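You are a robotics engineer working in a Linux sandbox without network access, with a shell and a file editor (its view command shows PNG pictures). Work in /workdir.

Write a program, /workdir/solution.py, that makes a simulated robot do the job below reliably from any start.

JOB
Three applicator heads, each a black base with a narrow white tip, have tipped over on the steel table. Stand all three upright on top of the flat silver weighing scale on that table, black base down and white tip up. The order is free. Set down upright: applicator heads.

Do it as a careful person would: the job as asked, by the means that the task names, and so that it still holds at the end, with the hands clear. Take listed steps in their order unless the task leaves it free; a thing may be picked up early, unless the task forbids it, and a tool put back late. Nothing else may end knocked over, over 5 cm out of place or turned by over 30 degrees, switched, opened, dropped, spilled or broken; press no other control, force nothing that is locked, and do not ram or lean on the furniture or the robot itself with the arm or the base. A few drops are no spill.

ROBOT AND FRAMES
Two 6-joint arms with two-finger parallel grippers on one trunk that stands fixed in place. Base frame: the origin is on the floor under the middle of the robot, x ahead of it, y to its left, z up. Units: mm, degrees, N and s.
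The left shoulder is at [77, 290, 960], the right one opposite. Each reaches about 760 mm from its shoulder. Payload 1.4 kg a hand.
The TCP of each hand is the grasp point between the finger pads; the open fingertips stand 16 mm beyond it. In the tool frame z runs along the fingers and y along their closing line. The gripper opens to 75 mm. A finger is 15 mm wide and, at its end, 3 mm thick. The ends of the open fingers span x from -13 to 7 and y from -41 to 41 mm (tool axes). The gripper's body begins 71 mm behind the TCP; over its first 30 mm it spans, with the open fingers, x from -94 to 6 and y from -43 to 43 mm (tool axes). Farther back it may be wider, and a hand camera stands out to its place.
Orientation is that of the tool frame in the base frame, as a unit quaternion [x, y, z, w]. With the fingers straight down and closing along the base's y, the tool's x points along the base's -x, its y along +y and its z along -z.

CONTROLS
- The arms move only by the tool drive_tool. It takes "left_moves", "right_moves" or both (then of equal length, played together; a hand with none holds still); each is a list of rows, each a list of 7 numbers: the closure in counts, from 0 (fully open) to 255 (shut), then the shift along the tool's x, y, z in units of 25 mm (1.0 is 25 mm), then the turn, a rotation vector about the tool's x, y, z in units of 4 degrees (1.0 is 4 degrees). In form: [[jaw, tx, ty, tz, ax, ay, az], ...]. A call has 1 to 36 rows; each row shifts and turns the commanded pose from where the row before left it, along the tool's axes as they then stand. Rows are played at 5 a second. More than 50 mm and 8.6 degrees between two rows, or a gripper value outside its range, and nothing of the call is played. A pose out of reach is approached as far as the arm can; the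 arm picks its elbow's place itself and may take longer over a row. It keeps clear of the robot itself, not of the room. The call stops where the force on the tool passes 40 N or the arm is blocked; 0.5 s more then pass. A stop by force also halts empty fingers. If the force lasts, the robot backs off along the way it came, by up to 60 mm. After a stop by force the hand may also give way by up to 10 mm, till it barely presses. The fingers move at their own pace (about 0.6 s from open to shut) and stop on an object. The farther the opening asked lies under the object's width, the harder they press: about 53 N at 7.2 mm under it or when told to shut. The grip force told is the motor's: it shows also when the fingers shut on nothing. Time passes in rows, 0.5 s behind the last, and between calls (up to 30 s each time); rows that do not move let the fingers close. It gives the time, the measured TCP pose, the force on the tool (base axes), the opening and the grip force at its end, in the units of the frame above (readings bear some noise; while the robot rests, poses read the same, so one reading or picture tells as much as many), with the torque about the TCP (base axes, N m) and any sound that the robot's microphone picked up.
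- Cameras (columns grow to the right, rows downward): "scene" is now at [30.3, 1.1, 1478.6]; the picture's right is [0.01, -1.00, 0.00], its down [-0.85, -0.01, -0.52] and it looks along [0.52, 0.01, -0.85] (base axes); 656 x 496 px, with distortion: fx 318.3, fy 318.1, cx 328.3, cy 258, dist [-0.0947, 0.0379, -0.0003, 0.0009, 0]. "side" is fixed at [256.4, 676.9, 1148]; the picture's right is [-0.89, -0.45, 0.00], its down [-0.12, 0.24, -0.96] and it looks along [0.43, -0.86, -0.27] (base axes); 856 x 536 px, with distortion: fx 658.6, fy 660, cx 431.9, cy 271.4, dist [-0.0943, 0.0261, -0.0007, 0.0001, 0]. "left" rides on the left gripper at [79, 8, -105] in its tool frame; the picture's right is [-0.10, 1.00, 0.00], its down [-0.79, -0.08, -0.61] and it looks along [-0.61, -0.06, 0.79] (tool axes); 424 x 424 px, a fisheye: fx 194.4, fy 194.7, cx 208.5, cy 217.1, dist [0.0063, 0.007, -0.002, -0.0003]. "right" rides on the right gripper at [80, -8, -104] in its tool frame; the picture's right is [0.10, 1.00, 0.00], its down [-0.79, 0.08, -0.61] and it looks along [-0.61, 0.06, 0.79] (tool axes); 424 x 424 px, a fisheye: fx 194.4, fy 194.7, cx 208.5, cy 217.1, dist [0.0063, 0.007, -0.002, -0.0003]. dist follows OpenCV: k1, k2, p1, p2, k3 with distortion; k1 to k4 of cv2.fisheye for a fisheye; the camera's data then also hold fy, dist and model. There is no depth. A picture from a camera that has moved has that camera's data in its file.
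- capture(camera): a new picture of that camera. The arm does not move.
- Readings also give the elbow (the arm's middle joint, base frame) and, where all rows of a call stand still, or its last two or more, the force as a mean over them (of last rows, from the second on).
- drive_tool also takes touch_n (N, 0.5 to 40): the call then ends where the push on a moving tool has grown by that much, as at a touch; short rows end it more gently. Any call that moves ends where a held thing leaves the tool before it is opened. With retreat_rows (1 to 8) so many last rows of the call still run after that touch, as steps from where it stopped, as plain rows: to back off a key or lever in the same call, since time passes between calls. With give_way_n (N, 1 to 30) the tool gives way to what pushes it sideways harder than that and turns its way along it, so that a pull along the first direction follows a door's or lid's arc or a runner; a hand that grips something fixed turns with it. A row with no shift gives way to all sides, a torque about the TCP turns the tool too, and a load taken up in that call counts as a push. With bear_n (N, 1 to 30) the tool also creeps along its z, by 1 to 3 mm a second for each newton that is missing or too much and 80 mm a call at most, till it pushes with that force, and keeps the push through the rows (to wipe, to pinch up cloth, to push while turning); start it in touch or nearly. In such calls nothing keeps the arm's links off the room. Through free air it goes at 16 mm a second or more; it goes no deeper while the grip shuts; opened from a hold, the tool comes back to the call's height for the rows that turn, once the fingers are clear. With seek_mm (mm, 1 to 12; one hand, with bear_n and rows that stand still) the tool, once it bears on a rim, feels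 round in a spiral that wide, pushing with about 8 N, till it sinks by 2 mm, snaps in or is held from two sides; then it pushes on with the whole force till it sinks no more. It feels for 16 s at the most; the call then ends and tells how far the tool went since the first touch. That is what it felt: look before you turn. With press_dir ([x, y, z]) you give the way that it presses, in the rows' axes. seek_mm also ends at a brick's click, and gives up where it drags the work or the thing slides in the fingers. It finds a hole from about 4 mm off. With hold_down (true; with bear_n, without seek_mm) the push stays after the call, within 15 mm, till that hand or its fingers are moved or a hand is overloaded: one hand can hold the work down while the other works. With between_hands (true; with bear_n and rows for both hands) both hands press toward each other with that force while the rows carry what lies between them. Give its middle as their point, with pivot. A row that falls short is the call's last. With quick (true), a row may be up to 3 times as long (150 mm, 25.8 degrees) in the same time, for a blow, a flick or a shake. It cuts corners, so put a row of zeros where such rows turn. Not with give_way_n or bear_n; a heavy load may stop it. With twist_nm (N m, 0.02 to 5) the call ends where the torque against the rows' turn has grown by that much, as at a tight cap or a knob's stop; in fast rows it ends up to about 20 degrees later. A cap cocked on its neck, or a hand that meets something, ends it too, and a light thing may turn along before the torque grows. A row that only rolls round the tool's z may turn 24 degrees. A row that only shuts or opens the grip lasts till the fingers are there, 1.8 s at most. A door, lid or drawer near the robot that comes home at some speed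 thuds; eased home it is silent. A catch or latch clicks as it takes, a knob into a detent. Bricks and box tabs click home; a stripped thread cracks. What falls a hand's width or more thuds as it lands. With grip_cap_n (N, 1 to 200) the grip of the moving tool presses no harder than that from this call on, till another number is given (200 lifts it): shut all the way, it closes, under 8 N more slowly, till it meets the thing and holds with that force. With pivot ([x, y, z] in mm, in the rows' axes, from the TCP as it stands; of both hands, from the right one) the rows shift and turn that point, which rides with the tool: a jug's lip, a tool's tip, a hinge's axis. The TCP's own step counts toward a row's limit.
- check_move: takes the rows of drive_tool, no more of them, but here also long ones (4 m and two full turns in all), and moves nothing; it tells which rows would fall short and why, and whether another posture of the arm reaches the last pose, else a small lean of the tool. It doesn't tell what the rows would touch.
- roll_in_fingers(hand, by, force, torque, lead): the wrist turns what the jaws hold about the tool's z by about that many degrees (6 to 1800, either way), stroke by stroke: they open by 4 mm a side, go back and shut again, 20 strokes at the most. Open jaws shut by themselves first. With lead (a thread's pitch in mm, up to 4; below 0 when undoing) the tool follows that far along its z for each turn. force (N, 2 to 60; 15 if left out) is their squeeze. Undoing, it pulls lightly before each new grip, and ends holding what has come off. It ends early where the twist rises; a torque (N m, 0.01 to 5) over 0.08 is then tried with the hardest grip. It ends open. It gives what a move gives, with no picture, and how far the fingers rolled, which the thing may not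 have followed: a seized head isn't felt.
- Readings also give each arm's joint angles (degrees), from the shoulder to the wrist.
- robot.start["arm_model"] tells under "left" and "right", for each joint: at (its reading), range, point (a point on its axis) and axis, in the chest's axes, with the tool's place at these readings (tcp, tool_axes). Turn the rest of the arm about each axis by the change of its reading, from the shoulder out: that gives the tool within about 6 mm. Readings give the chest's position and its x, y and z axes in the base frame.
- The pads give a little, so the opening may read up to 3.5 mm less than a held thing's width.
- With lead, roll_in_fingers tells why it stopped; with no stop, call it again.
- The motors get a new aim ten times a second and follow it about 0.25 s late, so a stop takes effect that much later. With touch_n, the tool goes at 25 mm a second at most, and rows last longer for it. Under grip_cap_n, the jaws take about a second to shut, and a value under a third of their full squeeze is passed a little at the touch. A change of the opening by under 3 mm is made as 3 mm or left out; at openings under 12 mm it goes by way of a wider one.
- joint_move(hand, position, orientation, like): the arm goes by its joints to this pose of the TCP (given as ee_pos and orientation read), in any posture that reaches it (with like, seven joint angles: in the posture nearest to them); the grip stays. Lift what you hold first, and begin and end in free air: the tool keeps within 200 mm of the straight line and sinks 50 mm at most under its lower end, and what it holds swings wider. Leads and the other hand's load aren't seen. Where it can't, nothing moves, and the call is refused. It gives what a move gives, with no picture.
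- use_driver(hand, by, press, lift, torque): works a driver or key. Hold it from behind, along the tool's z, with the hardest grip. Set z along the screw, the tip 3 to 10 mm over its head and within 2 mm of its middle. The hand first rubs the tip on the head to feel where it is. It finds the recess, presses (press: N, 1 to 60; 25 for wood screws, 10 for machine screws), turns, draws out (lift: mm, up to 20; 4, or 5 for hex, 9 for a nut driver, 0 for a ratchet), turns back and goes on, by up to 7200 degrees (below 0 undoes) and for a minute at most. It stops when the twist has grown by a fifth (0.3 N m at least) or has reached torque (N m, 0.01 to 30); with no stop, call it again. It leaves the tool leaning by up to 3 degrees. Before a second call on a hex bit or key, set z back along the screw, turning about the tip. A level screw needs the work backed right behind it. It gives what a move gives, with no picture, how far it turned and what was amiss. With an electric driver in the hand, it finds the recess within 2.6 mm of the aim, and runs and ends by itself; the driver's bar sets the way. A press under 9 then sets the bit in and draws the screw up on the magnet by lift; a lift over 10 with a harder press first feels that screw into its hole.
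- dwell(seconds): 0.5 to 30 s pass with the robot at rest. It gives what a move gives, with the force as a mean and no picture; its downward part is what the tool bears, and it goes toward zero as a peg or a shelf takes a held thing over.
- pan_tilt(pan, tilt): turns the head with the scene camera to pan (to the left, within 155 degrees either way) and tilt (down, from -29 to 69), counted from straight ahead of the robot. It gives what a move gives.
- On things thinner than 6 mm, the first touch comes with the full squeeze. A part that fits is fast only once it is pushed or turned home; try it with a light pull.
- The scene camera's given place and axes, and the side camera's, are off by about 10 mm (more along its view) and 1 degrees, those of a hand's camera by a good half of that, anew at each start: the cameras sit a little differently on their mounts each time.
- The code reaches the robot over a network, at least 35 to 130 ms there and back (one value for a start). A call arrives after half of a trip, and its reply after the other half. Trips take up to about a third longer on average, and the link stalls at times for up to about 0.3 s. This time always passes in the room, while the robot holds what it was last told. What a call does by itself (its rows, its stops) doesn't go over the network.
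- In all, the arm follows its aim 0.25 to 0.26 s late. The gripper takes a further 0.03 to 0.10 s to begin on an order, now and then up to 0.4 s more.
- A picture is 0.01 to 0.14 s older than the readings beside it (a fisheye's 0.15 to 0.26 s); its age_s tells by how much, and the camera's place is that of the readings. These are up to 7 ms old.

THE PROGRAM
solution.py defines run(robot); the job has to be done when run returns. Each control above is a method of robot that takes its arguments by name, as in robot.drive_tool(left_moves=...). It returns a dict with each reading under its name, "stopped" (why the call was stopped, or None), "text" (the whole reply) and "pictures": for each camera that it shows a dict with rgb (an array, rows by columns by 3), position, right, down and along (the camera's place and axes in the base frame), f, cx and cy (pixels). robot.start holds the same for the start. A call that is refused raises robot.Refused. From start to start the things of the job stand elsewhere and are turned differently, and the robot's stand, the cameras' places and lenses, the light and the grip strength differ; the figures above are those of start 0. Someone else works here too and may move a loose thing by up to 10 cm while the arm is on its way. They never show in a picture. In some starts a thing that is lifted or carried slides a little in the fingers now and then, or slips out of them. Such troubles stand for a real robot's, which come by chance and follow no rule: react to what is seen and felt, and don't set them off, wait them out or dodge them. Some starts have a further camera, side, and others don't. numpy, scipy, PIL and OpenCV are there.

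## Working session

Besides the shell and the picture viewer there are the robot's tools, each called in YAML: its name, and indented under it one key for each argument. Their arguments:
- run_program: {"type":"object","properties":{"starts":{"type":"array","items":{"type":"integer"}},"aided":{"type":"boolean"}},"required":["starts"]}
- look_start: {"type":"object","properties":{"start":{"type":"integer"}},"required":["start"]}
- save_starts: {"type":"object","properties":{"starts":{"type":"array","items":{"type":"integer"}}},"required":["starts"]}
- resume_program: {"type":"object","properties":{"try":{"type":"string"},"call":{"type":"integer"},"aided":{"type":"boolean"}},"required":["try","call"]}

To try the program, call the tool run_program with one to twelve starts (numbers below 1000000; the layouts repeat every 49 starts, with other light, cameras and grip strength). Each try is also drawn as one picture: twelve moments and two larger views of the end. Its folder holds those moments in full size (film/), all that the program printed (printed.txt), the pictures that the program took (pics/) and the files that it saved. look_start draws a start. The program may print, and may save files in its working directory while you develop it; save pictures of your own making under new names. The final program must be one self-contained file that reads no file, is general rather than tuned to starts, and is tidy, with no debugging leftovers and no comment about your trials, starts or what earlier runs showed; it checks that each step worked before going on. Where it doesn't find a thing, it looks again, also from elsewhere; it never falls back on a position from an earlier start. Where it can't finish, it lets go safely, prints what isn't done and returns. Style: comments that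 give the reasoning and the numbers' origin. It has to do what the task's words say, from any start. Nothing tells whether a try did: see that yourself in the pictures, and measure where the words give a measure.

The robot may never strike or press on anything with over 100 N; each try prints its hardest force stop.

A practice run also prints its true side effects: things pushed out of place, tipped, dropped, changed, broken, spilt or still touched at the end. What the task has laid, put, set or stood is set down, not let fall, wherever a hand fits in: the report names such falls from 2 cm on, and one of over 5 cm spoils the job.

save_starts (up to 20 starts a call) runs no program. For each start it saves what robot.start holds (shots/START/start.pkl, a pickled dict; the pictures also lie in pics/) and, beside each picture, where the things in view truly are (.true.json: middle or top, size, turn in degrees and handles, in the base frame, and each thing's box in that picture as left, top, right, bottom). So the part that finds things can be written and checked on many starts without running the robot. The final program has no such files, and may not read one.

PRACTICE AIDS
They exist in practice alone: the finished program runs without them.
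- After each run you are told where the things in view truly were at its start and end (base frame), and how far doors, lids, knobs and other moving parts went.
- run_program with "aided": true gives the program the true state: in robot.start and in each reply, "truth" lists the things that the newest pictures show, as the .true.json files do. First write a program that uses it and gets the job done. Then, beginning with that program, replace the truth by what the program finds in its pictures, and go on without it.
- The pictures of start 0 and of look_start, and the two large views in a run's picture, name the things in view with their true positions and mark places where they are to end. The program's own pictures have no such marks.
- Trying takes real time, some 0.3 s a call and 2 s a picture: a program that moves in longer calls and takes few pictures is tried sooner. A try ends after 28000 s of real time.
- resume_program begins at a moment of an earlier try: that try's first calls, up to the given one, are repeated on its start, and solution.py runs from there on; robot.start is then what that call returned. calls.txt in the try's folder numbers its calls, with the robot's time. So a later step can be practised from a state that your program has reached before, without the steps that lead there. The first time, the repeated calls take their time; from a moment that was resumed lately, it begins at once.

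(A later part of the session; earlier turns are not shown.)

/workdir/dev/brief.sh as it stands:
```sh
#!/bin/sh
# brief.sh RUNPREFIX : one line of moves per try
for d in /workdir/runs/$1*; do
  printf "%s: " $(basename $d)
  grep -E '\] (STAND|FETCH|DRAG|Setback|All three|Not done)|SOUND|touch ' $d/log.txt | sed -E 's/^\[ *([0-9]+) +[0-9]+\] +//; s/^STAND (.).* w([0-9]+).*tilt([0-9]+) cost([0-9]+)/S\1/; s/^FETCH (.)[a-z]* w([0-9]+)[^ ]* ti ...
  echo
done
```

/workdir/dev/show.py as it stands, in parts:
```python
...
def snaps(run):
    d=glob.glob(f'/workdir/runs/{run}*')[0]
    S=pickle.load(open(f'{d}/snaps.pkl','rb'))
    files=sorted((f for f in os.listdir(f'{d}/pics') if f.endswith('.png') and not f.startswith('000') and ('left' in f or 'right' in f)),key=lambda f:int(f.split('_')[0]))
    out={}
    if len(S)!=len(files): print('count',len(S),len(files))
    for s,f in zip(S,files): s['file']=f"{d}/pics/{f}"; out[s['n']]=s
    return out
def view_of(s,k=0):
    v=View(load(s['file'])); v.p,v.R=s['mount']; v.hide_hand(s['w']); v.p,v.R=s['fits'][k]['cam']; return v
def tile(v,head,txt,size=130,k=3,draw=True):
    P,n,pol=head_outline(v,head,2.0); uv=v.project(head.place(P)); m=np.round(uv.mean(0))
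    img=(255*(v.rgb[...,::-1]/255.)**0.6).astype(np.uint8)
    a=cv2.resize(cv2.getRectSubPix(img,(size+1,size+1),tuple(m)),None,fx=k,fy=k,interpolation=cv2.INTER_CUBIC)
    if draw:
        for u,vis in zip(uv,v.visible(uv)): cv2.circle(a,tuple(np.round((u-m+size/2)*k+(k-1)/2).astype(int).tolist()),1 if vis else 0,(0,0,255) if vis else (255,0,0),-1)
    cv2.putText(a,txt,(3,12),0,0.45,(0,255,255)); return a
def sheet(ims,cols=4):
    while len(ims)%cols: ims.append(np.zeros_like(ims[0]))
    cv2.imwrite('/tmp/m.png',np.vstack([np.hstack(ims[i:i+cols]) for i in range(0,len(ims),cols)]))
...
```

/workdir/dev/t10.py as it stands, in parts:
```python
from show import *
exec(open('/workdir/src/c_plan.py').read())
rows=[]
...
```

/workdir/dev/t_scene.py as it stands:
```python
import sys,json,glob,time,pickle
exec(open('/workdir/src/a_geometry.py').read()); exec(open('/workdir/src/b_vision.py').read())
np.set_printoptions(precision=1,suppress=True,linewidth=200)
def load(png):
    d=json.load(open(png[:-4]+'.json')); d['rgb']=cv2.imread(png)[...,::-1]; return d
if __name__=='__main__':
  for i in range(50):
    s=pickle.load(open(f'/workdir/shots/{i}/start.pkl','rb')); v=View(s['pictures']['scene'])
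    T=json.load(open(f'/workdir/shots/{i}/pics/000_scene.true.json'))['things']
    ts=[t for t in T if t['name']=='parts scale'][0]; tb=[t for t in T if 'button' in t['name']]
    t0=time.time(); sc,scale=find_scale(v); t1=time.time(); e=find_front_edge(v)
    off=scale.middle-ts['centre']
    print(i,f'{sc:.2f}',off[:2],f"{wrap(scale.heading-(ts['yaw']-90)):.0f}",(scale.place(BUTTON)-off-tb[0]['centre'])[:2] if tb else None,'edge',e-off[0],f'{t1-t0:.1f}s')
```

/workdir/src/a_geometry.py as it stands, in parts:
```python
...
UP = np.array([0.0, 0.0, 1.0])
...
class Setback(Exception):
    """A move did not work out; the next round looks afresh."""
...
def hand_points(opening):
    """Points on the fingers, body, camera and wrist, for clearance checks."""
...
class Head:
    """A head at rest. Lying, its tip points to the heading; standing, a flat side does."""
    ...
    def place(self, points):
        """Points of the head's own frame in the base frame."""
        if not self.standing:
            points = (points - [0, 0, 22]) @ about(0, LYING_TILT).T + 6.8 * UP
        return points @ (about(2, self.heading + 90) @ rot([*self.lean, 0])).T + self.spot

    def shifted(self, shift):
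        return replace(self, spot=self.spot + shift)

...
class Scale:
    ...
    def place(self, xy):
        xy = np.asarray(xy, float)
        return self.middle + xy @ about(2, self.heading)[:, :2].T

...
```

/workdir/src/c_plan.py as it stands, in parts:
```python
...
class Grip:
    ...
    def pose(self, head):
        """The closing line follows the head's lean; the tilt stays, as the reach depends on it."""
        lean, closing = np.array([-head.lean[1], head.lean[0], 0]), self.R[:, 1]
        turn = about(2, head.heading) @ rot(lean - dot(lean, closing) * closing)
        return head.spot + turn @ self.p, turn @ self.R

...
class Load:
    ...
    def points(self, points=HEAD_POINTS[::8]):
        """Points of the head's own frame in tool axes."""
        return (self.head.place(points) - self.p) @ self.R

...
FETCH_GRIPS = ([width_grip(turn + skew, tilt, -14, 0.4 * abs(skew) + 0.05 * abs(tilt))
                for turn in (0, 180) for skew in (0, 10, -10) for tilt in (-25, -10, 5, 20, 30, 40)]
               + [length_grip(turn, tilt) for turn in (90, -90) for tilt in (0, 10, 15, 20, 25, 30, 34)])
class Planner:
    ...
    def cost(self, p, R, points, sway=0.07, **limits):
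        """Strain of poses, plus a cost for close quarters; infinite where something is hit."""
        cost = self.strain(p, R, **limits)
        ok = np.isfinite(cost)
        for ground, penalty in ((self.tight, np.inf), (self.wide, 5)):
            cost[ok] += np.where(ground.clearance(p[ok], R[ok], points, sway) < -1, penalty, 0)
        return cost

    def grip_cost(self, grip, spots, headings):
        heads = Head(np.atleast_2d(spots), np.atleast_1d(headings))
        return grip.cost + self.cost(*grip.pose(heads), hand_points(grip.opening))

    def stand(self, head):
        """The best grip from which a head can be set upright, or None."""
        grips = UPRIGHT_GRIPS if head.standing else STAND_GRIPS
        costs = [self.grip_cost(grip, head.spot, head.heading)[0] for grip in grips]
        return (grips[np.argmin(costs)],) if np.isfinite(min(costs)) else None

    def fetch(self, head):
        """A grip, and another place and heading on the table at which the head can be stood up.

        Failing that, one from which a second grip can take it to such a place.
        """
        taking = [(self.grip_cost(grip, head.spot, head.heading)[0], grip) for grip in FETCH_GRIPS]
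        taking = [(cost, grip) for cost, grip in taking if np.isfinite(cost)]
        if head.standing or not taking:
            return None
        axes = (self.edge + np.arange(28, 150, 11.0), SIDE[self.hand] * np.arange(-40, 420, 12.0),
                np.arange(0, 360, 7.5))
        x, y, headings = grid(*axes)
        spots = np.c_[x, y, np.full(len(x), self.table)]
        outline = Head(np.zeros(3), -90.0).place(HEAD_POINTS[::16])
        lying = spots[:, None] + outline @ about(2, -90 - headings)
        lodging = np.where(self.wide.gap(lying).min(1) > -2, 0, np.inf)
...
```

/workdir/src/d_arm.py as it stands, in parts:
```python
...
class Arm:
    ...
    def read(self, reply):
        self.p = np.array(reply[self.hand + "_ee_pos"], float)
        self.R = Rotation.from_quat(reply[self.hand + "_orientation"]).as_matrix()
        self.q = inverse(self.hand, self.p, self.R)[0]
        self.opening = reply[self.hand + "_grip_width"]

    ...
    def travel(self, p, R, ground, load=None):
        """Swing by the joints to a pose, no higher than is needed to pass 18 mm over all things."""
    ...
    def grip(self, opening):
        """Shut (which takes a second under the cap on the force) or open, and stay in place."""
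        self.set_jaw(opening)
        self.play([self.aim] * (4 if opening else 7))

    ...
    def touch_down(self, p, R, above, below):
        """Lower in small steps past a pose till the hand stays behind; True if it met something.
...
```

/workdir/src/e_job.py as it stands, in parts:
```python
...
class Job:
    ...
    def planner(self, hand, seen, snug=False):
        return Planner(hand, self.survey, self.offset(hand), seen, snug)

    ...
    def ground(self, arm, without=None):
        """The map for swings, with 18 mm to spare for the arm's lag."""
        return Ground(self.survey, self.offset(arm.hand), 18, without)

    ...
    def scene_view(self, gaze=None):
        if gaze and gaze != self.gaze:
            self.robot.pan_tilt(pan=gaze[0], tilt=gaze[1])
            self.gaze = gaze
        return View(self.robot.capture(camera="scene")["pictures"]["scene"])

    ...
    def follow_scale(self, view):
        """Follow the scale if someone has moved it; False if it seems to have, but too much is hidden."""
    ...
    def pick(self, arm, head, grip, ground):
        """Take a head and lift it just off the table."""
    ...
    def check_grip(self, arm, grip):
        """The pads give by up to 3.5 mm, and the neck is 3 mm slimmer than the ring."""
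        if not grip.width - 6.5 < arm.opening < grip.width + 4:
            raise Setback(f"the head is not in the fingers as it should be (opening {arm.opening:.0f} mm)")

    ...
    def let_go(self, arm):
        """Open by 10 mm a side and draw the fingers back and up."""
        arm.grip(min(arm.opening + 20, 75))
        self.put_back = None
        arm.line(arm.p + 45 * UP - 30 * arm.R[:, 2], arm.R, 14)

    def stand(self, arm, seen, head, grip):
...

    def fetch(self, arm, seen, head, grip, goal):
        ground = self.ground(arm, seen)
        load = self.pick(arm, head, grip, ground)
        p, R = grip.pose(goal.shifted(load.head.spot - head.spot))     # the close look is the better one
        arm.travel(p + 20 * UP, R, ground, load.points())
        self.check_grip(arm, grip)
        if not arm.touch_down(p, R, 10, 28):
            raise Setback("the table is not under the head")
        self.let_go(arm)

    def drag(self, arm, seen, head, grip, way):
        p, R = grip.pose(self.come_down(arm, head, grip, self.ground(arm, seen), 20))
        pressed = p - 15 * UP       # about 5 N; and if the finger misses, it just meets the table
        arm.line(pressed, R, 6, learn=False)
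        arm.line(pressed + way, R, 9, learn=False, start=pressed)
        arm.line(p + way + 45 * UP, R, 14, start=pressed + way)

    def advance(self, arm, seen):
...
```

run_program:
  starts: [104729,118903,131071,149993,163841,177147,191919,202021,217645,233333,248832,262147]

```text
start 104729: the program ran to its end; ended at 324 s after 175 calls; force stops 0; side effects: none; picture: runs/018_start104729/film.png
truly, at the start (base frame, mm): applicator head middle [600.0, -132.0, 807.0], turned 0.0 degrees; parts scale middle [610.0, 31.0, 809.0], turned -75.0 degrees; applicator head middle [630.0, 188.0, 807.0], turned 0.0 degrees; applicator head middle [700.0, -132.0, 807.0], turned 0.0 degrees; parts scale tare button middle [541.0, -44.0, 819.0], slid to -0.0 (shut 0.0, open 2.0)
truly, at the end (base frame, mm): applicator head middle [615.0, 59.0, 840.0], turned 93.0 degrees; parts scale middle [610.0, 31.0, 809.0], turned -75.0 degrees; applicator head middle [566.0, 55.0, 840.0], turned 64.0 degrees; applicator head middle [598.0, -6.0, 840.0], turned 88.0 degrees; empty tray middle [706.0, -480.0, 807.0], turned -90.0 degrees
truly, parts that move: parts scale tare button slides from 0 (shut) to 2 (open) mm: -0 at the start, -0 to -0 on the way, -0 at the end; spray bottle trigger turns from 0 (shut) to 20 (open) degrees: -0 at the start, -0 to -0 on the way, -0 at the end
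175 All three heads stand upright on the scale.

start 118903: the program ran to its end; ended at 284 s after 152 calls; force stops 0; side effects: none; picture: runs/018_start118903/film.png
truly, at the start (base frame, mm): applicator head middle [600.0, -132.0, 807.0], turned 0.0 degrees; parts scale middle [591.0, 42.0, 809.0], turned 101.0 degrees; applicator head middle [630.0, 188.0, 807.0], turned 0.0 degrees; applicator head middle [700.0, -132.0, 807.0], turned 0.0 degrees
truly, at the end (base frame, mm): applicator head middle [603.0, 61.0, 840.0], turned 97.0 degrees; parts scale middle [591.0, 42.0, 809.0], turned 101.0 degrees; applicator head middle [537.0, 57.0, 840.0], turned 65.0 degrees; applicator head middle [566.0, 3.0, 840.0], turned 127.0 degrees; empty tray middle [706.0, -480.0, 807.0], turned -90.0 degrees
truly, parts that move: parts scale tare button slides from 0 (shut) to 2 (open) mm: -0 at the start, -0 to -0 on the way, -0 at the end; spray bottle trigger turns from 0 (shut) to 20 (open) degrees: -0 at the start, -0 to -0 on the way, -0 at the end; inspection lamp switch slides from 0 (shut) to 2 (open) mm: -0 at the start, -0 to -0 on the way, -0 at the end
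152 All three heads stand upright on the scale.

start 131071: the program ran to its end; ended at 332 s after 181 calls; force stops 0; side effects: none; picture: runs/018_start131071/film.png
truly, at the start (base frame, mm): applicator head middle [600.0, -82.0, 807.0], turned 0.0 degrees; parts scale middle [588.0, 49.0, 809.0], turned -93.0 degrees; applicator head middle [630.0, 238.0, 807.0], turned 0.0 degrees; applicator head middle [700.0, -82.0, 807.0], turned 0.0 degrees; parts scale tare button middle [500.0, -2.0, 819.0], slid to -0.0 (shut 0.0, open 2.0)
truly, at the end (base frame, mm): applicator head middle [597.0, 78.0, 840.0], turned 98.0 degrees; parts scale middle [588.0, 49.0, 809.0], turned -93.0 degrees; applicator head middle [532.0, 75.0, 840.0], turned 60.0 degrees; applicator head middle [575.0, 23.0, 840.0], turned 118.0 degrees; empty tray middle [706.0, -430.0, 807.0], turned -90.0 degrees
truly, parts that move: parts scale tare button slides from 0 (shut) to 2 (open) mm: -0 at the start, -0 to -0 on the way, -0 at the end; spray bottle trigger turns from 0 (shut) to 20 (open) degrees: -0 at the start, -0 to -0 on the way, -0 at the end; inspection lamp switch slides from 0 (shut) to 2 (open) mm: -0 at the start, -0 to -0 on the way, -0 at the end
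181 All three heads stand upright on the scale.

start 149993: the program ran to its end; ended at 335 s after 177 calls; force stops 0; side effects: none; picture: runs/018_start149993/film.png
truly, at the start (base frame, mm): applicator head middle [600.0, -182.0, 807.0], turned 0.0 degrees; parts scale middle [669.0, -4.0, 809.0], turned 87.0 degrees; applicator head middle [630.0, 138.0, 807.0], turned 0.0 degrees; applicator head middle [700.0, -182.0, 807.0], turned 0.0 degrees
truly, at the end (base frame, mm): applicator head middle [665.0, -35.0, 840.0], turned 114.0 degrees; parts scale middle [669.0, -4.0, 809.0], turned 87.0 degrees; applicator head middle [641.0, 48.0, 840.0], turned 61.0 degrees; applicator head middle [600.0, -39.0, 840.0], turned 84.0 degrees
truly, parts that move: parts scale tare button slides from 0 (shut) to 2 (open) mm: -0 at the start, -0 to -0 on the way, -0 at the end; spray bottle trigger turns from 0 (shut) to 20 (open) degrees: -0 at the start, -0 to -0 on the way, -0 at the end; inspection lamp switch slides from 0 (shut) to 2 (open) mm: -0 at the start, -0 to -0 on the way, -0 at the end
177 All three heads stand upright on the scale.

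start 163841: the program ran to its end; ended at 303 s after 171 calls; force stops 0; side effects: none; picture: runs/018_start163841/film.png
truly, at the start (base frame, mm): applicator head middle [600.0, -132.0, 807.0], turned 0.0 degrees; parts scale middle [657.0, 40.0, 809.0], turned -101.0 degrees; applicator head middle [630.0, 188.0, 807.0], turned 0.0 degrees; applicator head middle [700.0, -132.0, 807.0], turned 0.0 degrees; parts scale tare button middle [562.0, 3.0, 819.0], slid to -0.0 (shut 0.0, open 2.0)
truly, at the end (base frame, mm): applicator head middle [690.0, 0.0, 840.0], turned 116.0 degrees; parts scale middle [657.0, 40.0, 809.0], turned -101.0 degrees; applicator head middle [612.0, 86.0, 840.0], turned 68.0 degrees; applicator head middle [631.0, 13.0, 840.0], turned 122.0 degrees; empty tray middle [706.0, -480.0, 807.0], turned -90.0 degrees
truly, parts that move: parts scale tare button slides from 0 (shut) to 2 (open) mm: -0 at the start, -0 to -0 on the way, -0 at the end; spray bottle trigger turns from 0 (shut) to 20 (open) degrees: -0 at the start, -0 to -0 on the way, -0 at the end; inspection lamp switch slides from 0 (shut) to 2 (open) mm: -0 at the start, -0 to -0 on the way, -0 at the end
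171 All three heads stand upright on the scale.

start 177147: the program ran to its end; ended at 578 s after 300 calls; force stops 0; side effects: none; picture: runs/018_start177147/film.png
truly, at the start (base frame, mm): applicator head middle [650.0, -132.0, 807.0], turned 0.0 degrees; parts scale middle [713.0, 31.0, 809.0], turned 8.0 degrees; applicator head middle [680.0, 188.0, 807.0], turned 0.0 degrees; applicator head middle [750.0, -132.0, 807.0], turned 0.0 degrees
truly, at the end (base frame, mm): applicator head middle [655.0, -9.0, 840.0], turned 114.0 degrees; parts scale middle [646.0, 16.0, 809.0], turned -4.0 degrees; applicator head middle [622.0, 79.0, 840.0], turned 70.0 degrees; applicator head middle [595.0, -26.0, 840.0], turned 122.0 degrees
truly, parts that move: parts scale tare button slides from 0 (shut) to 2 (open) mm: -0 at the start, -0 to -0 on the way, -0 at the end; spray bottle trigger turns from 0 (shut) to 20 (open) degrees: -0 at the start, -0 to -0 on the way, -0 at the end; inspection lamp switch slides from 0 (shut) to 2 (open) mm: -0 at the start, -0 to -0 on the way, -0 at the end
300 All three heads stand upright on the scale.

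start 191919: the program ran to its end; ended at 329 s after 174 calls; force stops 0; side effects: none; picture: runs/018_start191919/film.png
truly, at the start (base frame, mm): applicator head middle [600.0, -132.0, 807.0], turned 0.0 degrees; parts scale middle [623.0, 23.0, 809.0], turned -4.0 degrees; applicator head middle [630.0, 188.0, 807.0], turned 0.0 degrees; applicator head middle [700.0, -132.0, 807.0], turned 0.0 degrees; parts scale tare button middle [672.0, -67.0, 819.0], slid to -0.0 (shut 0.0, open 2.0)
truly, at the end (base frame, mm): applicator head middle [652.0, -5.0, 840.0], turned 100.0 degrees; parts scale middle [623.0, 23.0, 809.0], turned -4.0 degrees; applicator head middle [599.0, 69.0, 840.0], turned 73.0 degrees; applicator head middle [592.0, -2.0, 840.0], turned 104.0 degrees; empty tray middle [706.0, -480.0, 807.0], turned -90.0 degrees
truly, parts that move: parts scale tare button slides from 0 (shut) to 2 (open) mm: -0 at the start, -0 to -0 on the way, -0 at the end; spray bottle trigger turns from 0 (shut) to 20 (open) degrees: -0 at the start, -0 to -0 on the way, -0 at the end; inspection lamp switch slides from 0 (shut) to 2 (open) mm: -0 at the start, -0 to -0 on the way, -0 at the end
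174 All three heads stand upright on the scale.

start 202021: the program ran to its end; ended at 316 s after 174 calls; force stops 0; side effects: none; picture: runs/018_start202021/film.png
truly, at the start (base frame, mm): applicator head middle [600.0, -82.0, 807.0], turned 0.0 degrees; parts scale middle [637.0, 88.0, 809.0], turned 73.0 degrees; applicator head middle [630.0, 238.0, 807.0], turned 0.0 degrees; applicator head middle [700.0, -82.0, 807.0], turned 0.0 degrees
truly, at the end (base frame, mm): applicator head middle [640.0, 57.0, 840.0], turned 126.0 degrees; parts scale middle [637.0, 88.0, 809.0], turned 73.0 degrees; applicator head middle [574.0, 142.0, 840.0], turned 71.0 degrees; applicator head middle [580.0, 69.0, 840.0], turned 111.0 degrees; empty tray middle [706.0, -430.0, 807.0], turned -90.0 degrees
truly, parts that move: parts scale tare button slides from 0 (shut) to 2 (open) mm: -0 at the start, -0 to -0 on the way, -0 at the end; spray bottle trigger turns from 0 (shut) to 20 (open) degrees: -0 at the start, -0 to -0 on the way, -0 at the end; inspection lamp switch slides from 0 (shut) to 2 (open) mm: -0 at the start, -0 to -0 on the way, -0 at the end
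174 All three heads stand upright on the scale.

start 217645: the program ran to its end; ended at 332 s after 176 calls; force stops 0; side effects: none; picture: runs/018_start217645/film.png
truly, at the start (base frame, mm): applicator head middle [600.0, -132.0, 807.0], turned 0.0 degrees; parts scale middle [587.0, 22.0, 809.0], turned 106.0 degrees; applicator head middle [630.0, 188.0, 807.0], turned 0.0 degrees; applicator head middle [700.0, -132.0, 807.0], turned 0.0 degrees; parts scale tare button middle [654.0, 99.0, 819.0], slid to -0.0 (shut 0.0, open 2.0)
truly, at the end (base frame, mm): applicator head middle [593.0, 31.0, 840.0], turned 98.0 degrees; parts scale middle [587.0, 22.0, 809.0], turned 106.0 degrees; applicator head middle [519.0, 37.0, 840.0], turned 61.0 degrees; applicator head middle [556.0, -20.0, 840.0], turned 121.0 degrees; empty tray middle [706.0, -480.0, 807.0], turned -90.0 degrees
truly, parts that move: parts scale tare button slides from 0 (shut) to 2 (open) mm: -0 at the start, -0 to -0 on the way, -0 at the end; spray bottle trigger turns from 0 (shut) to 20 (open) degrees: -0 at the start, -0 to -0 on the way, -0 at the end; inspection lamp switch slides from 0 (shut) to 2 (open) mm: -0 at the start, -0 to -0 on the way, -0 at the end
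176 All three heads stand upright on the scale.

start 233333: the program ran to its end; ended at 326 s after 175 calls; force stops 0; side effects: none; picture: runs/018_start233333/film.png
truly, at the start (base frame, mm): applicator head middle [600.0, -132.0, 807.0], turned 0.0 degrees; parts scale middle [597.0, 26.0, 809.0], turned -70.0 degrees; applicator head middle [630.0, 188.0, 807.0], turned 0.0 degrees; applicator head middle [700.0, -132.0, 807.0], turned 0.0 degrees; parts scale tare button middle [535.0, -55.0, 819.0], slid to -0.0 (shut 0.0, open 2.0)
truly, at the end (base frame, mm): applicator head middle [614.0, 35.0, 840.0], turned 91.0 degrees; parts scale middle [597.0, 26.0, 809.0], turned -70.0 degrees; applicator head middle [553.0, 47.0, 840.0], turned 61.0 degrees; applicator head middle [581.0, -10.0, 840.0], turned 121.0 degrees; empty tray middle [706.0, -480.0, 807.0], turned -90.0 degrees
truly, parts that move: parts scale tare button slides from 0 (shut) to 2 (open) mm: -0 at the start, -0 to -0 on the way, -0 at the end; spray bottle trigger turns from 0 (shut) to 20 (open) degrees: -0 at the start, -0 to -0 on the way, -0 at the end; inspection lamp switch slides from 0 (shut) to 2 (open) mm: -0 at the start, -0 to -0 on the way, -0 at the end
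175 All three heads stand upright on the scale.

start 248832: the program ran to its end; ended at 532 s after 284 calls; force stops 0; side effects: none; picture: runs/018_start248832/film.png
truly, at the start (base frame, mm): applicator head middle [600.0, -82.0, 807.0], turned 0.0 degrees; parts scale middle [568.0, 86.0, 809.0], turned 94.0 degrees; applicator head middle [630.0, 238.0, 807.0], turned 0.0 degrees; applicator head middle [700.0, -82.0, 807.0], turned 0.0 degrees; parts scale tare button middle [650.0, 147.0, 819.0], slid to -0.0 (shut 0.0, open 2.0)
truly, at the end (base frame, mm): applicator head middle [565.0, 117.0, 840.0], turned 90.0 degrees; parts scale middle [568.0, 86.0, 809.0], turned 94.0 degrees; applicator head middle [515.0, 118.0, 840.0], turned 70.0 degrees; applicator head middle [543.0, 41.0, 840.0], turned 63.0 degrees; empty tray middle [706.0, -430.0, 807.0], turned -90.0 degrees
truly, parts that move: parts scale tare button slides from 0 (shut) to 2 (open) mm: -0 at the start, -0 to -0 on the way, -0 at the end; spray bottle trigger turns from 0 (shut) to 20 (open) degrees: -0 at the start, -0 to -0 on the way, -0 at the end; inspection lamp switch slides from 0 (shut) to 2 (open) mm: -0 at the start, -0 to -0 on the way, -0 at the end
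107 Setback: the head is not in the fingers as it should be (opening 40 mm).
122 Setback: the head is not in the fingers as it should be (opening 44 mm).
137 Setback: the head is not in the fingers as it should be (opening 41 mm).
157 Setback: the head is out of reach that way.
284 All three heads stand upright on the scale.

start 262147: the program ran to its end; ended at 328 s after 181 calls; force stops 0; side effects: none; picture: runs/018_start262147/film.png
truly, at the start (base frame, mm): applicator head middle [600.0, -82.0, 807.0], turned 0.0 degrees; parts scale middle [604.0, 69.0, 809.0], turned 84.0 degrees; applicator head middle [630.0, 238.0, 807.0], turned 0.0 degrees; applicator head middle [700.0, -82.0, 807.0], turned 0.0 degrees; parts scale tare button middle [695.0, 115.0, 819.0], slid to -0.0 (shut 0.0, open 2.0)
truly, at the end (base frame, mm): applicator head middle [649.0, 32.0, 840.0], turned 125.0 degrees; parts scale middle [604.0, 69.0, 809.0], turned 84.0 degrees; applicator head middle [554.0, 95.0, 840.0], turned 69.0 degrees; applicator head middle [593.0, 41.0, 840.0], turned 94.0 degrees; empty tray middle [706.0, -430.0, 807.0], turned -90.0 degrees
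truly, parts that move: parts scale tare button slides from 0 (shut) to 2 (open) mm: -0 at the start, -0 to -0 on the way, -0 at the end; spray bottle trigger turns from 0 (shut) to 20 (open) degrees: -0 at the start, -0 to -0 on the way, -0 at the end; inspection lamp switch slides from 0 (shut) to 2 (open) mm: -0 at the start, -0 to -0 on the way, -0 at the end
181 All three heads stand upright on the scale.
```

```bash
cd /workdir; dev/brief.sh 018; python3 dev/dist.py 018
```

```text
018_start104729: Fr43t31 (0) Sr (7) Dr48 Fr43t26 (4) Sr (9) Fl43t34 (0) Sl (8) OK 
018_start118903: Fr43t31 (1) Sr (9) Dr48 Sr (9) Fl43t34 (1) Sl (2) OK 
018_start131071: Fr43t34 (-0) Sr (6) Dr54 Fr43t26 (0) Sr (7) Fl43t34 (1) Sl (-9) OK 
018_start149993: Fr43t31 (2) Sr (4) Dr48 Sr (5) Dl42 Fl30t20 (-2) Sl (17) OK 
018_start163841: Fr43t31 (2) Sr (9) Dr54 Fr43t26 (3) Sr (8) Fl43t34 (1) Sl (10) OK 
018_start177147: Dr42 Fr43t31 (15) Dr42 Fr43t31 (2) Fr30t40 (6) Sr (-0) Dr63 Dr42 Fr43t31 (5) Fr30t40 (8) Sr (-2) Dl42 Fl43t26 (1) Sl (11) OK 
018_start191919: Fr43t31 (0) Sr (7) Dr48 Fr30t40 (4) Sr (9) Fl43t34 (0) Sl (7) OK 
018_start202021: Fr43t34 (1) Sr (8) Dr54 Fr30t25 (11) Sr (11) Fl43t31 (2) Sl (0) OK 
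018_start217645: Fr43t31 (1) Sr (6) Dr48 Fr43t21 (3) Sr (5) Fl43t34 (2) Sl (2) OK 
018_start233333: Fr43t31 (0) Sr (3) Dr48 Fr43t26 (2) Sr (5) Fl43t34 (1) Sl (8) OK 
018_start248832: Fr43t34 (0) Sr (2) Dr54 Fr43t31 (3) Sr <the head is not in the fingers as it should be (opening 40 mm).> Fr30t25 <the head is not in the fingers as it should be (opening 44 mm).> Fr30t25 <the head is not in the fingers as it should be (opening 41 mm).> Fl30t30 <the head is out of reach that way.> Fl30t30 (1) Sl (10) Fl43t34 (2) Sl (4) OK 
018_start262147: Fr43t34 (0) Sr (7) Dr54 Fr43t31 (0) Sr (6) Fl43t34 (1) Sl (3) OK 
18_start104729
   [111   215] load 0.93 d [ 1.7  6.3 -8.4] lean [13.3 -0.3]
18_start177147
   [ 37    71] scale [-66.8 -13.9]
18_start202021
   [ 44    77] load 0.80 d [0.4 1.9 9. ] lean [6.3 0.2]
   [ 83   160] width 31.0->30.2
18_start248832
   [107   211] Setback: the head is not in the fingers as it should be (opening 40 mm).
   [122   244] Setback: the head is not in the fingers as it should be (opening 44 mm).
   [137   278] Setback: the head is not in the fingers as it should be (opening 41 mm).
   [157   310] Setback: the head is out of reach that way.
```

```bash
cd /workdir; awk -F'[][ ]+' '$2>=15 && $2<=112' runs/018_start177147/log.txt | grep -vE "err|scale \(6|scale \(130|STANDING d" | cut -c1-150
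```

```text
[ 16    35]    scale () 0.91 [709.2  21.1] -84
[ 16    35] SURVEY edge 538.0 ['[ 598.2 -141.6  800. ] h-81', '[ 746.3 -138.1  800. ] h-89', '[681.3 174.3 800. ] h-86'] 
[ 18    42]    fit 0.90 [ 600.3 -132.6  776. ] h-76 d [-2.3 -2.   3.5] lean [-1.2  2. ] 
[ 19    42]   inspected right [ 600.3 -132.6  776. ] h-76 offset [  2.1   9.  -24. ]
[ 19    42] FETCH right w43.7 tilt31 cost11 -> [ 568.1 -104.   776. ] h-90
[ 21    45]    fit 0.93 [ 603.5 -140.2  782.6] h-79 d [ 3.2 -7.7  6.6] lean [-4.1  3.5] 
[ 23    47]    fit 0.79 [ 605.4 -139.7  782.9] h-79 d [1.9 0.5 0.3] lean [-3.3  3.1] 
[ 26    50]    fit 0.69 [ 610.3 -134.4  782.2] h-63 d [ 6.   5.9 -1.6] lean [3.7 1.2] 
[ 26    50]   in place, miss [3.5 0.5 0.2]
[ 27    54]    grip 0 -> 43.7
[ 33    62]    touch True [ 3.1 -0.9 15. ]
[ 34    64]    grip 64 -> 63.7
[ 37    71]    scale () 0.93 [642.4   7.2] -94
[ 37    71] SURVEY edge 538.0 ['[ 746.2 -138.2  800. ] h-89', '[681.4 174.5 800. ] h-86', '[ 568.3 -125.3  800. ] h-72'] 
[ 39    78]    fit 0.69 [ 573.3 -114.4  771.2] h-66 d [ 3.   1.8 -4.8] lean [-0.2  0.9] 
[ 40    78]   inspected right [ 573.3 -114.4  771.2] h-66 offset [  5.   10.8 -28.8]
[ 40    78] DRAG right w0.0 tilt42 cost0 [ 11.9 -32.9  -0. ]
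[ 42    83]    fit 0.79 [ 573.7 -121.3  783.4] h-69 d [ 0.4 -6.9 12.2] lean [0.9 2.4] 
[ 44    84]    fit 0.70 [ 581.7 -121.3  776.1] h-73 d [ 8.   0.1 -7.3] lean [-3.4  0. ] 
[ 47    88]    fit 0.63 [ 585.2 -118.9  775.6] h-72 d [ 3.5  2.4 -0.5] lean [-4.8  0.2] 
[ 47    88]   in place, miss [-0.4 -0.8 16.2]
[ 52    99]    scale () 0.92 [644.    7.3] -95
[ 52    99] SURVEY edge 538.0 ['[681.7 174.2 800. ] h-86', '[ 746.3 -138.1  800. ] h-89', '[ 557.8 -130.   800. ] h-54'] 
[ 54   107]    fit 0.74 [ 567.6 -117.4  767.6] h-52 d [ 4.8  1.7 -3.6] lean [-1.8  0.5] 
[ 55   107]   inspected right [ 567.6 -117.4  767.6] h-52 offset [  9.8  12.5 -32.4]
[ 55   107] FETCH right w43.7 tilt31 cost11 -> [ 619.8 -176.   767.6] h-128
[ 57   110]    fit 0.62 [ 559.2 -129.3  786.7] h-52 d [ -8.4 -11.9  19. ] lean [-1.4  3. ] 
[ 59   112]    fit 0.61 [ 561.3 -129.4  784.8] h-51 d [ 2.1 -0.1 -1.9] lean [-1.8  2.4] 
[ 62   116]    fit 0.62 [ 557.6 -130.9  787.5] h-39 d [-3.6 -1.5  2.7] lean [1.4 1.5] 
[ 62   116]   in place, miss [-0.6  2.3 -1.2]
[ 63   119]    grip 0 -> 43.7
[ 71   133]    touch True [3.5 0.1 2.6]
[ 72   135]    grip 64 -> 63.7
[ 75   142]    scale () 0.93 [644.    7.3] -95
[ 75   142] SURVEY edge 538.0 ['[ 606.1 -185.1  800. ] h-124', '[ 746.1 -138.2  800. ] h-90', '[681.5 174.5 800. ] h-86'] 
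[ 77   148]    fit 0.92 [ 608.4 -177.   777.5] h-122 d [-7.5 -4.4  9.8] lean [-3.8  0.9] 
[ 78   148]   inspected right [ 608.4 -177.   777.5] h-122 offset [  2.3   8.1 -22.5]
[ 78   148] FETCH right w30.6 tilt40 cost2 -> [ 568.3 -212.   777.5] h120
[ 80   153]    fit 0.78 [ 609.8 -180.4  786.4] h-125 d [ 1.4 -3.4  8.9] lean [-5.9  0.3] 
[ 82   154]    fit 0.82 [ 610.8 -182.8  784.6] h-125 d [ 1.  -2.4 -1.8] lean [-9.1  0.5] 
[ 85   158]    fit 0.66 [ 614.4 -177.7  786.3] h-125 d [3.6 5.1 1.6] lean [-2.2 -0.2] 
[ 85   158]   in place, miss [ 0.9 -1.  -1.6]
[ 86   162]    grip 0 -> 30.4
[ 93   176]    touch True [-1.4 -1.4  6.1]
[ 94   178]    grip 50 -> 50.4
[ 97   184]    scale () 0.92 [644.    7.3] -95
[ 97   184] SURVEY edge 538.0 ['[ 567.7 -215.6  800. ] h123', '[ 746.2 -138.2  800. ] h-89', '[681.4 174.4 800. ] h-86'] 
[ 99   190]    fit 0.96 [ 566.5 -207.4  778.1] h124 d [-3.5  0.1  0.6] lean [-5.  -2.1] 
[100   190]   inspected right [ 566.5 -207.4  778.1] h124 offset [ -1.2   8.2 -21.9]
[100   190] STAND right w30.6 tilt35 cost0
[100   190]   spot [665.  -16.5 796.1] az10 tilt56 of 59 inset60
[102   198]    fit 0.98 [ 574.7 -218.9  793.7] h125 d [  8.3 -11.5  15.6] lean [-0.4  0.1] 
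[104   200]    fit 0.97 [ 575.5 -220.7  791.6] h125 d [ 0.8 -1.8 -2.1] lean [-1.2  0.2] 
[107   204]    fit 0.95 [ 577.8 -219.4  790.9] h124 d [ 2.3  1.3 -0.7] lean [-0.5  0.1] 
[111   208]    fit 0.94 [ 577.8 -218.5  791.4] h125 d [0.  1.  0.5] lean [-0.6  0.1] 
[111   208]   in place, miss [-1.2  0.4  5.2]
[112   212]    grip 0 -> 30.6
```

```bash
cd /workdir; awk -F'[][ ]+' '$2>=92 && $2<=180' runs/018_start248832/log.txt | grep -vE "scale \(|STANDING d" | awk -F'[][ ]+' '!/err/ || ($2>=100 && $2<=111)' | cut -c1-150
```

```text
[ 92   177]    touch True [3.3 0.  3.3]
[ 93   179]    grip 63 -> 63.4
[ 96   186] SURVEY edge 480.0 ['[556.5 113.3 818. ] h1 STANDING DONE', '[618.1 234.5 800. ] h-87', '[511.3 -63.1 800. ] h-78'] 
[ 98   192]    fit 0.87 [521.8 -55.8 796.1] h-81 d [-1.9 -0.3  0.5] lean [-0.4  0.9] 
[ 99   192]   inspected right [521.8 -55.8 796.1] h-81 offset [10.5  7.3 -3.9]
[ 99   192] STAND right w30.6 tilt35 cost0
[ 99   192]   spot [541.   53.3 814.1] az36 tilt61 of 64 inset50
[100   198]      err [-0.1 -0.8  2.1] [-0.1 -0.4 -0.2] at [521.1 -50.7 865.9] D481 w56.0 F [-0.1 -0.5  0.7]
[101   198]    fit 0.90 [518.2 -62.5 803.1] h-83 d [-3.6 -6.7  7. ] lean [0.4 0.2] 
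[102   201]      err [-1.6 -0.5 -2.1] [0.2 0.4 0.2] at [515.9 -57.1 840.7] D465 w56.0 F [ 2.4 -0.2 -0.5]
[103   201]    fit 0.93 [519.1 -63.1 803.2] h-83 d [ 1.  -0.6  0. ] lean [1.1 0.1] 
[104   202]      err [-0.9 -0.8 -3.5] [-0.1  0.5 -0.3] at [517.6 -58.  824.3] D464 w56.0 F [-2.8  0.4  1.4]
[105   204]      err [-1.9 -0.1  1.6] [-0.   0.2  0.2] at [516.6 -57.3 820.4] D463 w56.2 F [0.3 0.  2.7]
[106   204]    fit 0.88 [519.5 -62.8 802.9] h-83 d [ 0.3  0.3 -0.3] lean [1.9 0.4] 
[106   204]   in place, miss [ 0.1 -2.3 -0.2]
[107   211]    grip 0 -> 40.3
[107   211] Setback: the head is not in the fingers as it should be (opening 40 mm).
[108   212]    grip 60 -> 59.9
[109   215]      err [-0.4 -0.9 -0.5] [-0.3  0.1  0.1] at [510.3 -75.9 889.2] D476 w60.1 F [ 0.   1.2 -1.7]
[110   220]      err [0.5 0.8 2.3] [-0.3 -0.3 -0. ] at [ 300.5 -429.2  972.3] D330 w0.0 F [ 2.5 -0.6  0.8]
[111   220] SURVEY edge 480.0 ['[556.6 113.4 818. ] h1 STANDING DONE', '[618.  234.5 800. ] h-87', '[506.8 -65.  800. ] h-71'] 
[113   226]    fit 0.87 [518.7 -57.2 797. ] h-74 d [1.4 0.5 0.9] lean [0. 1.] 
[114   226]   inspected right [518.7 -57.2 797. ] h-74 offset [11.8  7.8 -3. ]
[114   226] FETCH right w30.6 tilt25 cost1 -> [ 541.8 -140.   797. ] h128
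[116   232]    fit 0.92 [513.2 -63.7 801. ] h-76 d [-5.5 -6.6  4. ] lean [0.3 0.1] 
[118   234]    fit 0.94 [514.9 -64.5 803.1] h-76 d [ 1.7 -0.7  2.1] lean [0.3 0.3] 
[121   237]    fit 0.94 [514.5 -63.7 801.8] h-75 d [-0.3  0.8 -1.3] lean [0.3 0.3] 
[121   237]   in place, miss [-0.9 -1.  -0.1]
[122   244]    grip 0 -> 44.3
[122   244] Setback: the head is not in the fingers as it should be (opening 44 mm).
[123   246]    grip 64 -> 64.1
[126   253] SURVEY edge 480.0 ['[556.6 113.5 818. ] h1 STANDING DONE', '[617.9 234.6 800. ] h-87', '[506.8 -64.9 800. ] h-71'] 
[128   260]    fit 0.87 [517.4 -58.  796.4] h-73 d [-1.3 -0.9 -0.6] lean [0.2 0.9] 
[129   260]   inspected right [517.4 -58.  796.4] h-73 offset [10.6  7.  -3.6]
[129   260] FETCH right w30.6 tilt25 cost1 -> [ 540.6 -140.   796.4] h128
[131   266]    fit 0.94 [512.9 -63.5 801.2] h-76 d [-4.5 -5.6  4.8] lean [0.4 0.2] 
[133   268]    fit 0.96 [515.1 -64.8 802.6] h-76 d [ 2.2 -1.2  1.4] lean [0.  0.4] 
[136   271]    fit 0.94 [515.4 -64.9 801.6] h-76 d [ 0.4 -0.2 -1. ] lean [0.8 0.3] 
[136   271]   in place, miss [ 0.1 -0.1 -0. ]
[137   278]    grip 0 -> 41.0
[137   278] Setback: the head is not in the fingers as it should be (opening 41 mm).
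[138   280]    grip 61 -> 60.8
[141   286] SURVEY edge 480.0 ['[556.5 113.4 818. ] h-0 STANDING DONE', '[618.  234.5 800. ] h-87', '[506.8 -65.  800. ] h-71'] 
[143   294]    fit 0.99 [511.3 -63.1 802. ] h-56 d [-6.1 -5.   2. ] lean [10.7 -0.6] 
[144   294]   inspected left [511.3 -63.1 802. ] h-56 offset [4.5 1.9 2. ]
[144   294] FETCH left w30.6 tilt30 cost2 -> [534.5 224.  802. ] h90
[146   298]    fit 0.95 [512.5 -61.5 802.3] h-60 d [1.2 1.6 0.3] lean [13.6 -0.8] 
[148   300]    fit 0.95 [512.4 -60.2 803.1] h-68 d [-0.1  1.2  0.9] lean [7.9 0.4] 
[151   303]    fit 1.00 [514.6 -67.1 798.9] h-73 d [ 2.2 -6.8 -4.2] lean [ 4.5 -0.4] 
[154   306]    fit 0.96 [509.  -63.8 803.6] h-80 d [-5.5  3.3  4.7] lean [6.5 1.5] 
[157   310]    fit 0.98 [506.8 -66.4 799.8] h-95 d [-2.3 -2.6 -3.7] lean [5.1 3.4] 
[157   310] Setback: the head is out of reach that way.
[160   317] SURVEY edge 480.0 ['[556.5 113.4 818. ] h1 STANDING DONE', '[618.  234.5 800. ] h-87', '[506.9 -65.  800. ] h-71'] 
[162   324]    fit 0.99 [510.4 -61.9 802.7] h-57 d [-1.   1.2  0.8] lean [11.5 -0.3] 
[163   324]   inspected left [510.4 -61.9 802.7] h-57 offset [3.5 3.1 2.7]
[163   324] FETCH left w30.6 tilt30 cost2 -> [533.5 224.  802.7] h90
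[165   327]    fit 0.95 [512.8 -61.4 802.5] h-59 d [ 2.4  0.4 -0.2] lean [13.6 -1.1] 
[167   330]    fit 0.95 [512.  -61.  802.8] h-69 d [-0.8  0.4  0.3] lean [7.2 0.7] 
[170   333]    fit 1.00 [514.1 -68.1 800.1] h-71 d [ 2.1 -7.1 -2.7] lean [ 4.4 -0.4] 
[174   338]    fit 0.98 [513.  -68.3 799.3] h-72 d [-1.1 -0.3 -0.8] lean [5.1 0.3] 
[178   342]    fit 0.98 [514.2 -65.5 799.3] h-72 d [1.2 2.8 0. ] lean [5.1 0.3] 
[178   342]   in place, miss [ 3.  -2.2  3.9]
[179   346]    grip 0 -> 30.2
```

```bash
cd /workdir/dev; python3 - <<'E'
from show import *
def crop(s,k=0,size=300):
    v=view_of(s,k); h=Head(*s['fits'][k]['head']); return tile(v,h,f"{s['n']} {s['fits'][k]['score']:.2f}",size=200,k=2)
S=snaps('018_start248832'); ims=[crop(S[n]) for n in (106,121,136)]
S=snaps('018_start177147'); ims+=[crop(S[n]) for n in (21,26,39,47,62,85)]
sheet(ims,3)
E
```

```text
(no output)
```

View /tmp/m.png

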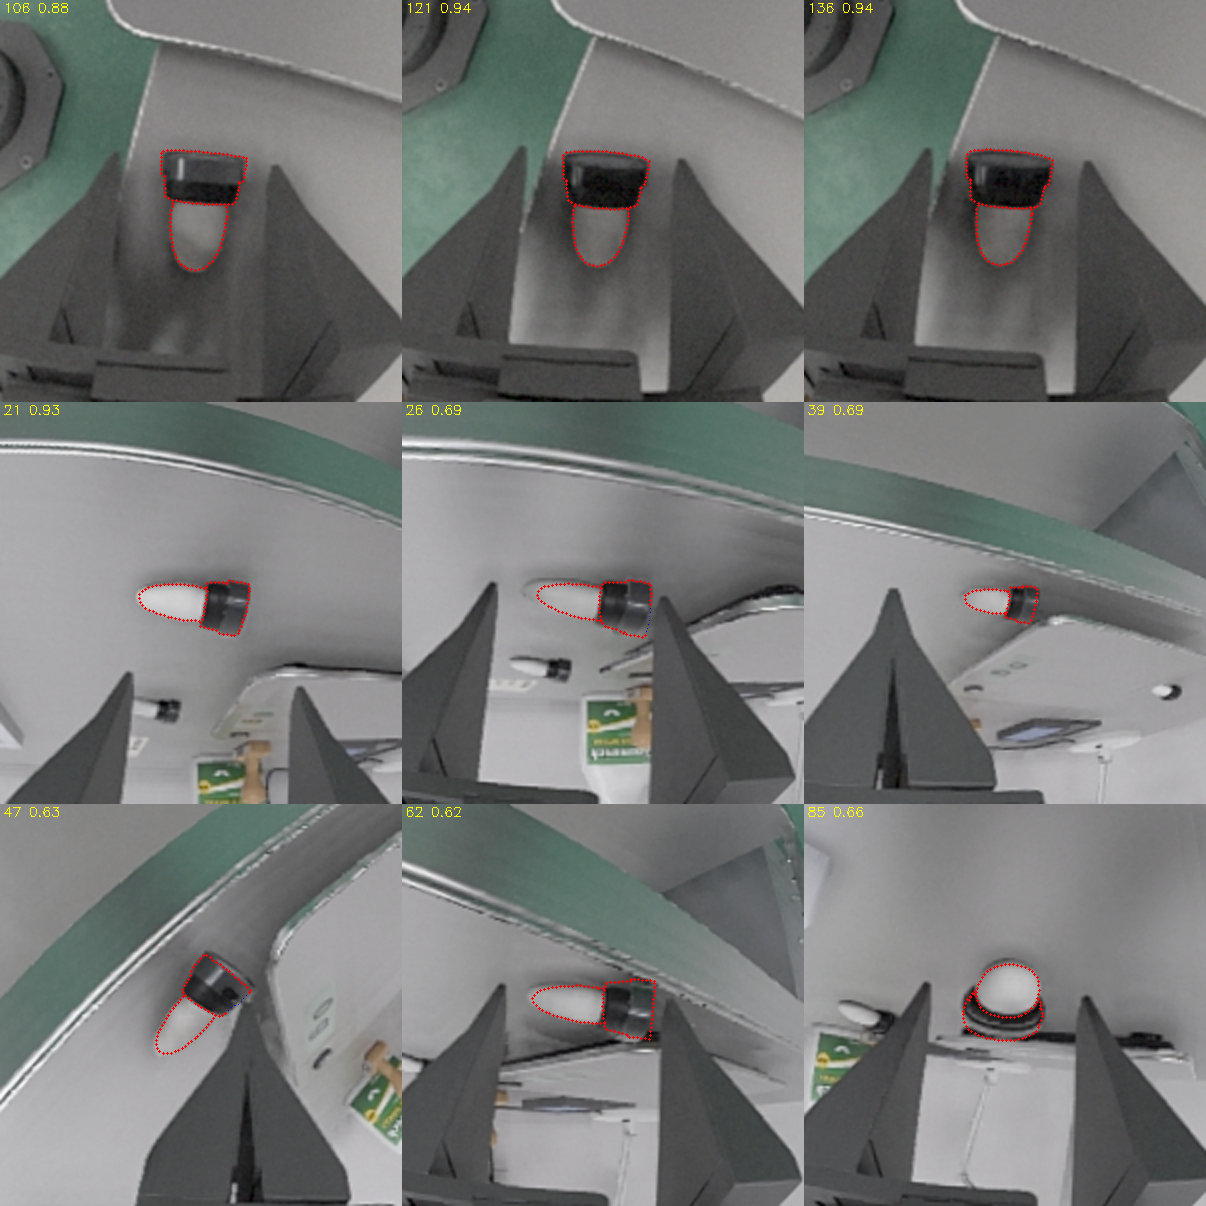

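```bash
cd /workdir; cp -r src dev/src_v3; python3 - <<'E'
p='src/c_plan.py'
s=open(p).read()
old=s[s.index("    def grip_cost(self"):s.index("    def stand(self, head):")]
new='''    def grip_cost(self, grip, spots, headings):
        p, R = grip.pose(Head(np.atleast_2d(spots), np.atleast_1d(headings)))
        # Over the table's rounded edge a fingertip sinks below the top, and catches as it shuts.
        over = self.edge + 14 - (p + 16 * R[..., 2] - grip.opening / 2 * np.abs(R[..., 1]))[:, 0]
        return (grip.cost + self.cost(p, R, hand_points(grip.opening))
                + np.where(over > 0, 2 * over if self.snug else np.inf, 0))

'''
s=s.replace(old,new)
old='''    def fetch(self, head):
        """A grip, and another place and heading on the table at which the head can be stood up.

        Failing that, one from which a second grip can take it to such a place.
        """
        taking = [(self.grip_cost(grip, head.spot, head.heading)[0], grip) for grip in FETCH_GRIPS]
        taking = [(cost, grip) for cost, grip in taking if np.isfinite(cost)]
'''
new='''    def fetch(self, head, held_by=None):
        """A grip, and another place and heading on the table at which the head can be stood up.

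        Failing that, one from which a second grip can take it to such a place.
        """
        taking = [(self.grip_cost(grip, head.spot, head.heading)[0], grip) for grip in FETCH_GRIPS]
        taking = [(0, held_by)] if held_by else [(cost, grip) for cost, grip in taking if np.isfinite(cost)]
'''
assert old in s
s=s.replace(old,new)
open(p,'w').write(s)
p='src/e_job.py'
s=open(p).read()
old=s[s.index("    def fetch(self, arm, seen"):s.index("    def drag(self, arm")]
new='''    def fetch(self, arm, seen, head, grip, goal):
        load = self.pick(arm, head, grip, self.ground(arm, seen))
        for _ in range(3):
            p, R = grip.pose(goal.shifted(load.head.spot - head.spot))     # the close look is the better one
            arm.travel(p + 28 * UP, R, self.ground(arm, seen), load.points())
            self.check_grip(arm, grip)
            scale = self.survey.scale
            self.follow_scale(self.scene_view())
            if self.survey.scale is scale:
                break
            plans = (self.planner(arm.hand, seen, snug).fetch(head, grip) for snug in (False, True))
            goal = next(filter(None, plans), (grip, head))[1]
        if not arm.touch_down(p, R, 10, 28):
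            raise Setback("the table is not under the head")
        self.let_go(arm)

'''
s=s.replace(old,new)
open(p,'w').write(s)
E
cat dev/t_plan.py | head -70
```

```text
from t_scene import *
for f in 'c_plan d_arm e_job'.split(): exec(open(f'/workdir/src/{f}.py').read())
def layout(i,err=8):
    T=json.load(open(f'/workdir/shots/{i}/pics/000_scene.true.json'))['things']
    ts=[t for t in T if t['name']=='parts scale'][0]
    hs=sorted([t['centre'] for t in T if t['name']=='applicator head'])
    dx,dy=hs[0][0]-600,hs[0][1]+132
    cl=(MAP_POINTS[...,0]>545+dx)&(MAP_POINTS[...,1]<-247+dy)
    return Survey(Scale(np.r_[ts['centre'][:2],818.],ts['yaw']-90),480+err+dx,cl,[Head(np.r_[h[:2],800.],-90.) for h in hs],[])
def desc(hand,p,R):
    q,D=inverse(hand,p,R); return f"tilt{np.degrees(np.arccos(-R[2,2])):.0f} D{D:.0f} roll{q[5]:.0f}"
class A:
    def __init__(s,h): s.hand=h
def solve(S,out=print,rng=None):
    J=Job.__new__(Job); J.arms={h:A(h) for h in SIDE}; J.offsets={}; J.survey=S; J.attempts=[]; seq=''
    N=lambda s,n=None: rng.normal(0,s,n) if rng else 0*np.ones(n or ())
    for rnd in range(20):
        c=J.choose()
        if not c: break
        hand,h=c[0].hand,c[1]; k=S.heads.index(h); J.attempts.append((h,hand,'look'))
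        for move in sorted(MOVES,key=lambda m:J.tried(h,hand,m)//2):
            J.attempts.append((h,hand,move)); plan=J.plan(move,hand,h,h)
            if plan: break
        if not plan: out('   NO PLAN',hand,h); seq+='?'; continue
        move,snug=move
        g=plan[0]; seq+=(move[0] if hand=='right' else move[0].upper())+"'"*snug
        if move=='stand':
            r=J.planner(hand,h).set_up(g.load(h),[J.hands_for(x)[0] for x in J.to_do() if x is not h])
            if r is None: out('   NO SPOT'); seq+='!'; continue
            out('  ',hand,'stand',h.spot[:2],g.cost,desc(hand,*g.pose(h)),'->',r[0][:2],f'inset{S.scale.inset(r[0]):.0f}',desc(hand,r[1],r[2])); S.heads[k]=Head(r[0],np.degrees(np.arctan2(r[2][1,2],r[2][0,2])),True); S.done.append(S.heads[k])
        elif move=='fetch':
            t=plan[1]; out('  ',hand,'fetch',h.spot[:2],f'h{wrap(h.heading):.0f}',g.width,desc(hand,*g.pose(h)),'->',t.spot[:2],wrap(t.heading),desc(hand,*g.pose(t))); S.heads[k]=Head(t.spot+np.r_[N(3,2),0],t.heading+N(2.5))
        else:
            v=plan[1]; out('  ',hand,'drag',h.spot[:2],f'h{wrap(h.heading):.0f}',desc(hand,*g.pose(h)),v[:2]); S.heads[k]=Head(h.spot+v+np.r_[N(7,2),0],h.heading+N(16))
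    return len(S.done),seq
def disturb(S,rng):
    for _ in range(200):
        k=rng.integers(4); d=rng.uniform(40,100)*level(rng.uniform(0,360)); T=copy.deepcopy(S)
        if k<3: T.heads[k]=Head(T.heads[k].spot+d,-90+rng.uniform(-30,30))
        else: T.scale=Scale(T.scale.middle+d,T.scale.heading)
        ok=k<3 or T.scale.corners()[:,0].min()>T.edge-10 and not (footprint(T.scale.corners())&T.clutter).any() and T.scale.corners()[:,0].max()<T.edge+300
        for h in T.heads: ok&=Ground(T,np.zeros(3),10,h).gap(h.place(HEAD_POINTS[::8])).min()>-2 and T.edge+30<h.spot[0]<765
        if ok: return T,k
    return S,None
if __name__=='__main__':
  mode=sys.argv[1]; ids=eval(sys.argv[2]); verbose=len(sys.argv)>3
  for i in ids:
    rng=np.random.default_rng(i); S=layout(i%49,rng.uniform(6,14)); k=None
    if mode=='d': S,k=disturb(S,rng)
    t0=time.time(); hs=[h.spot[:2] for h in S.heads]; r=solve(S,print if verbose else lambda *a:None,rng)
    print('==',i,k,S.scale.middle[:2],f'{wrap(S.scale.heading):.0f} e{S.edge:.0f}',r,f'{time.time()-t0:.0f}s',[(h.spot[:2],round(h.heading)) for h in S.heads if h not in S.done] or '',flush=True)
```

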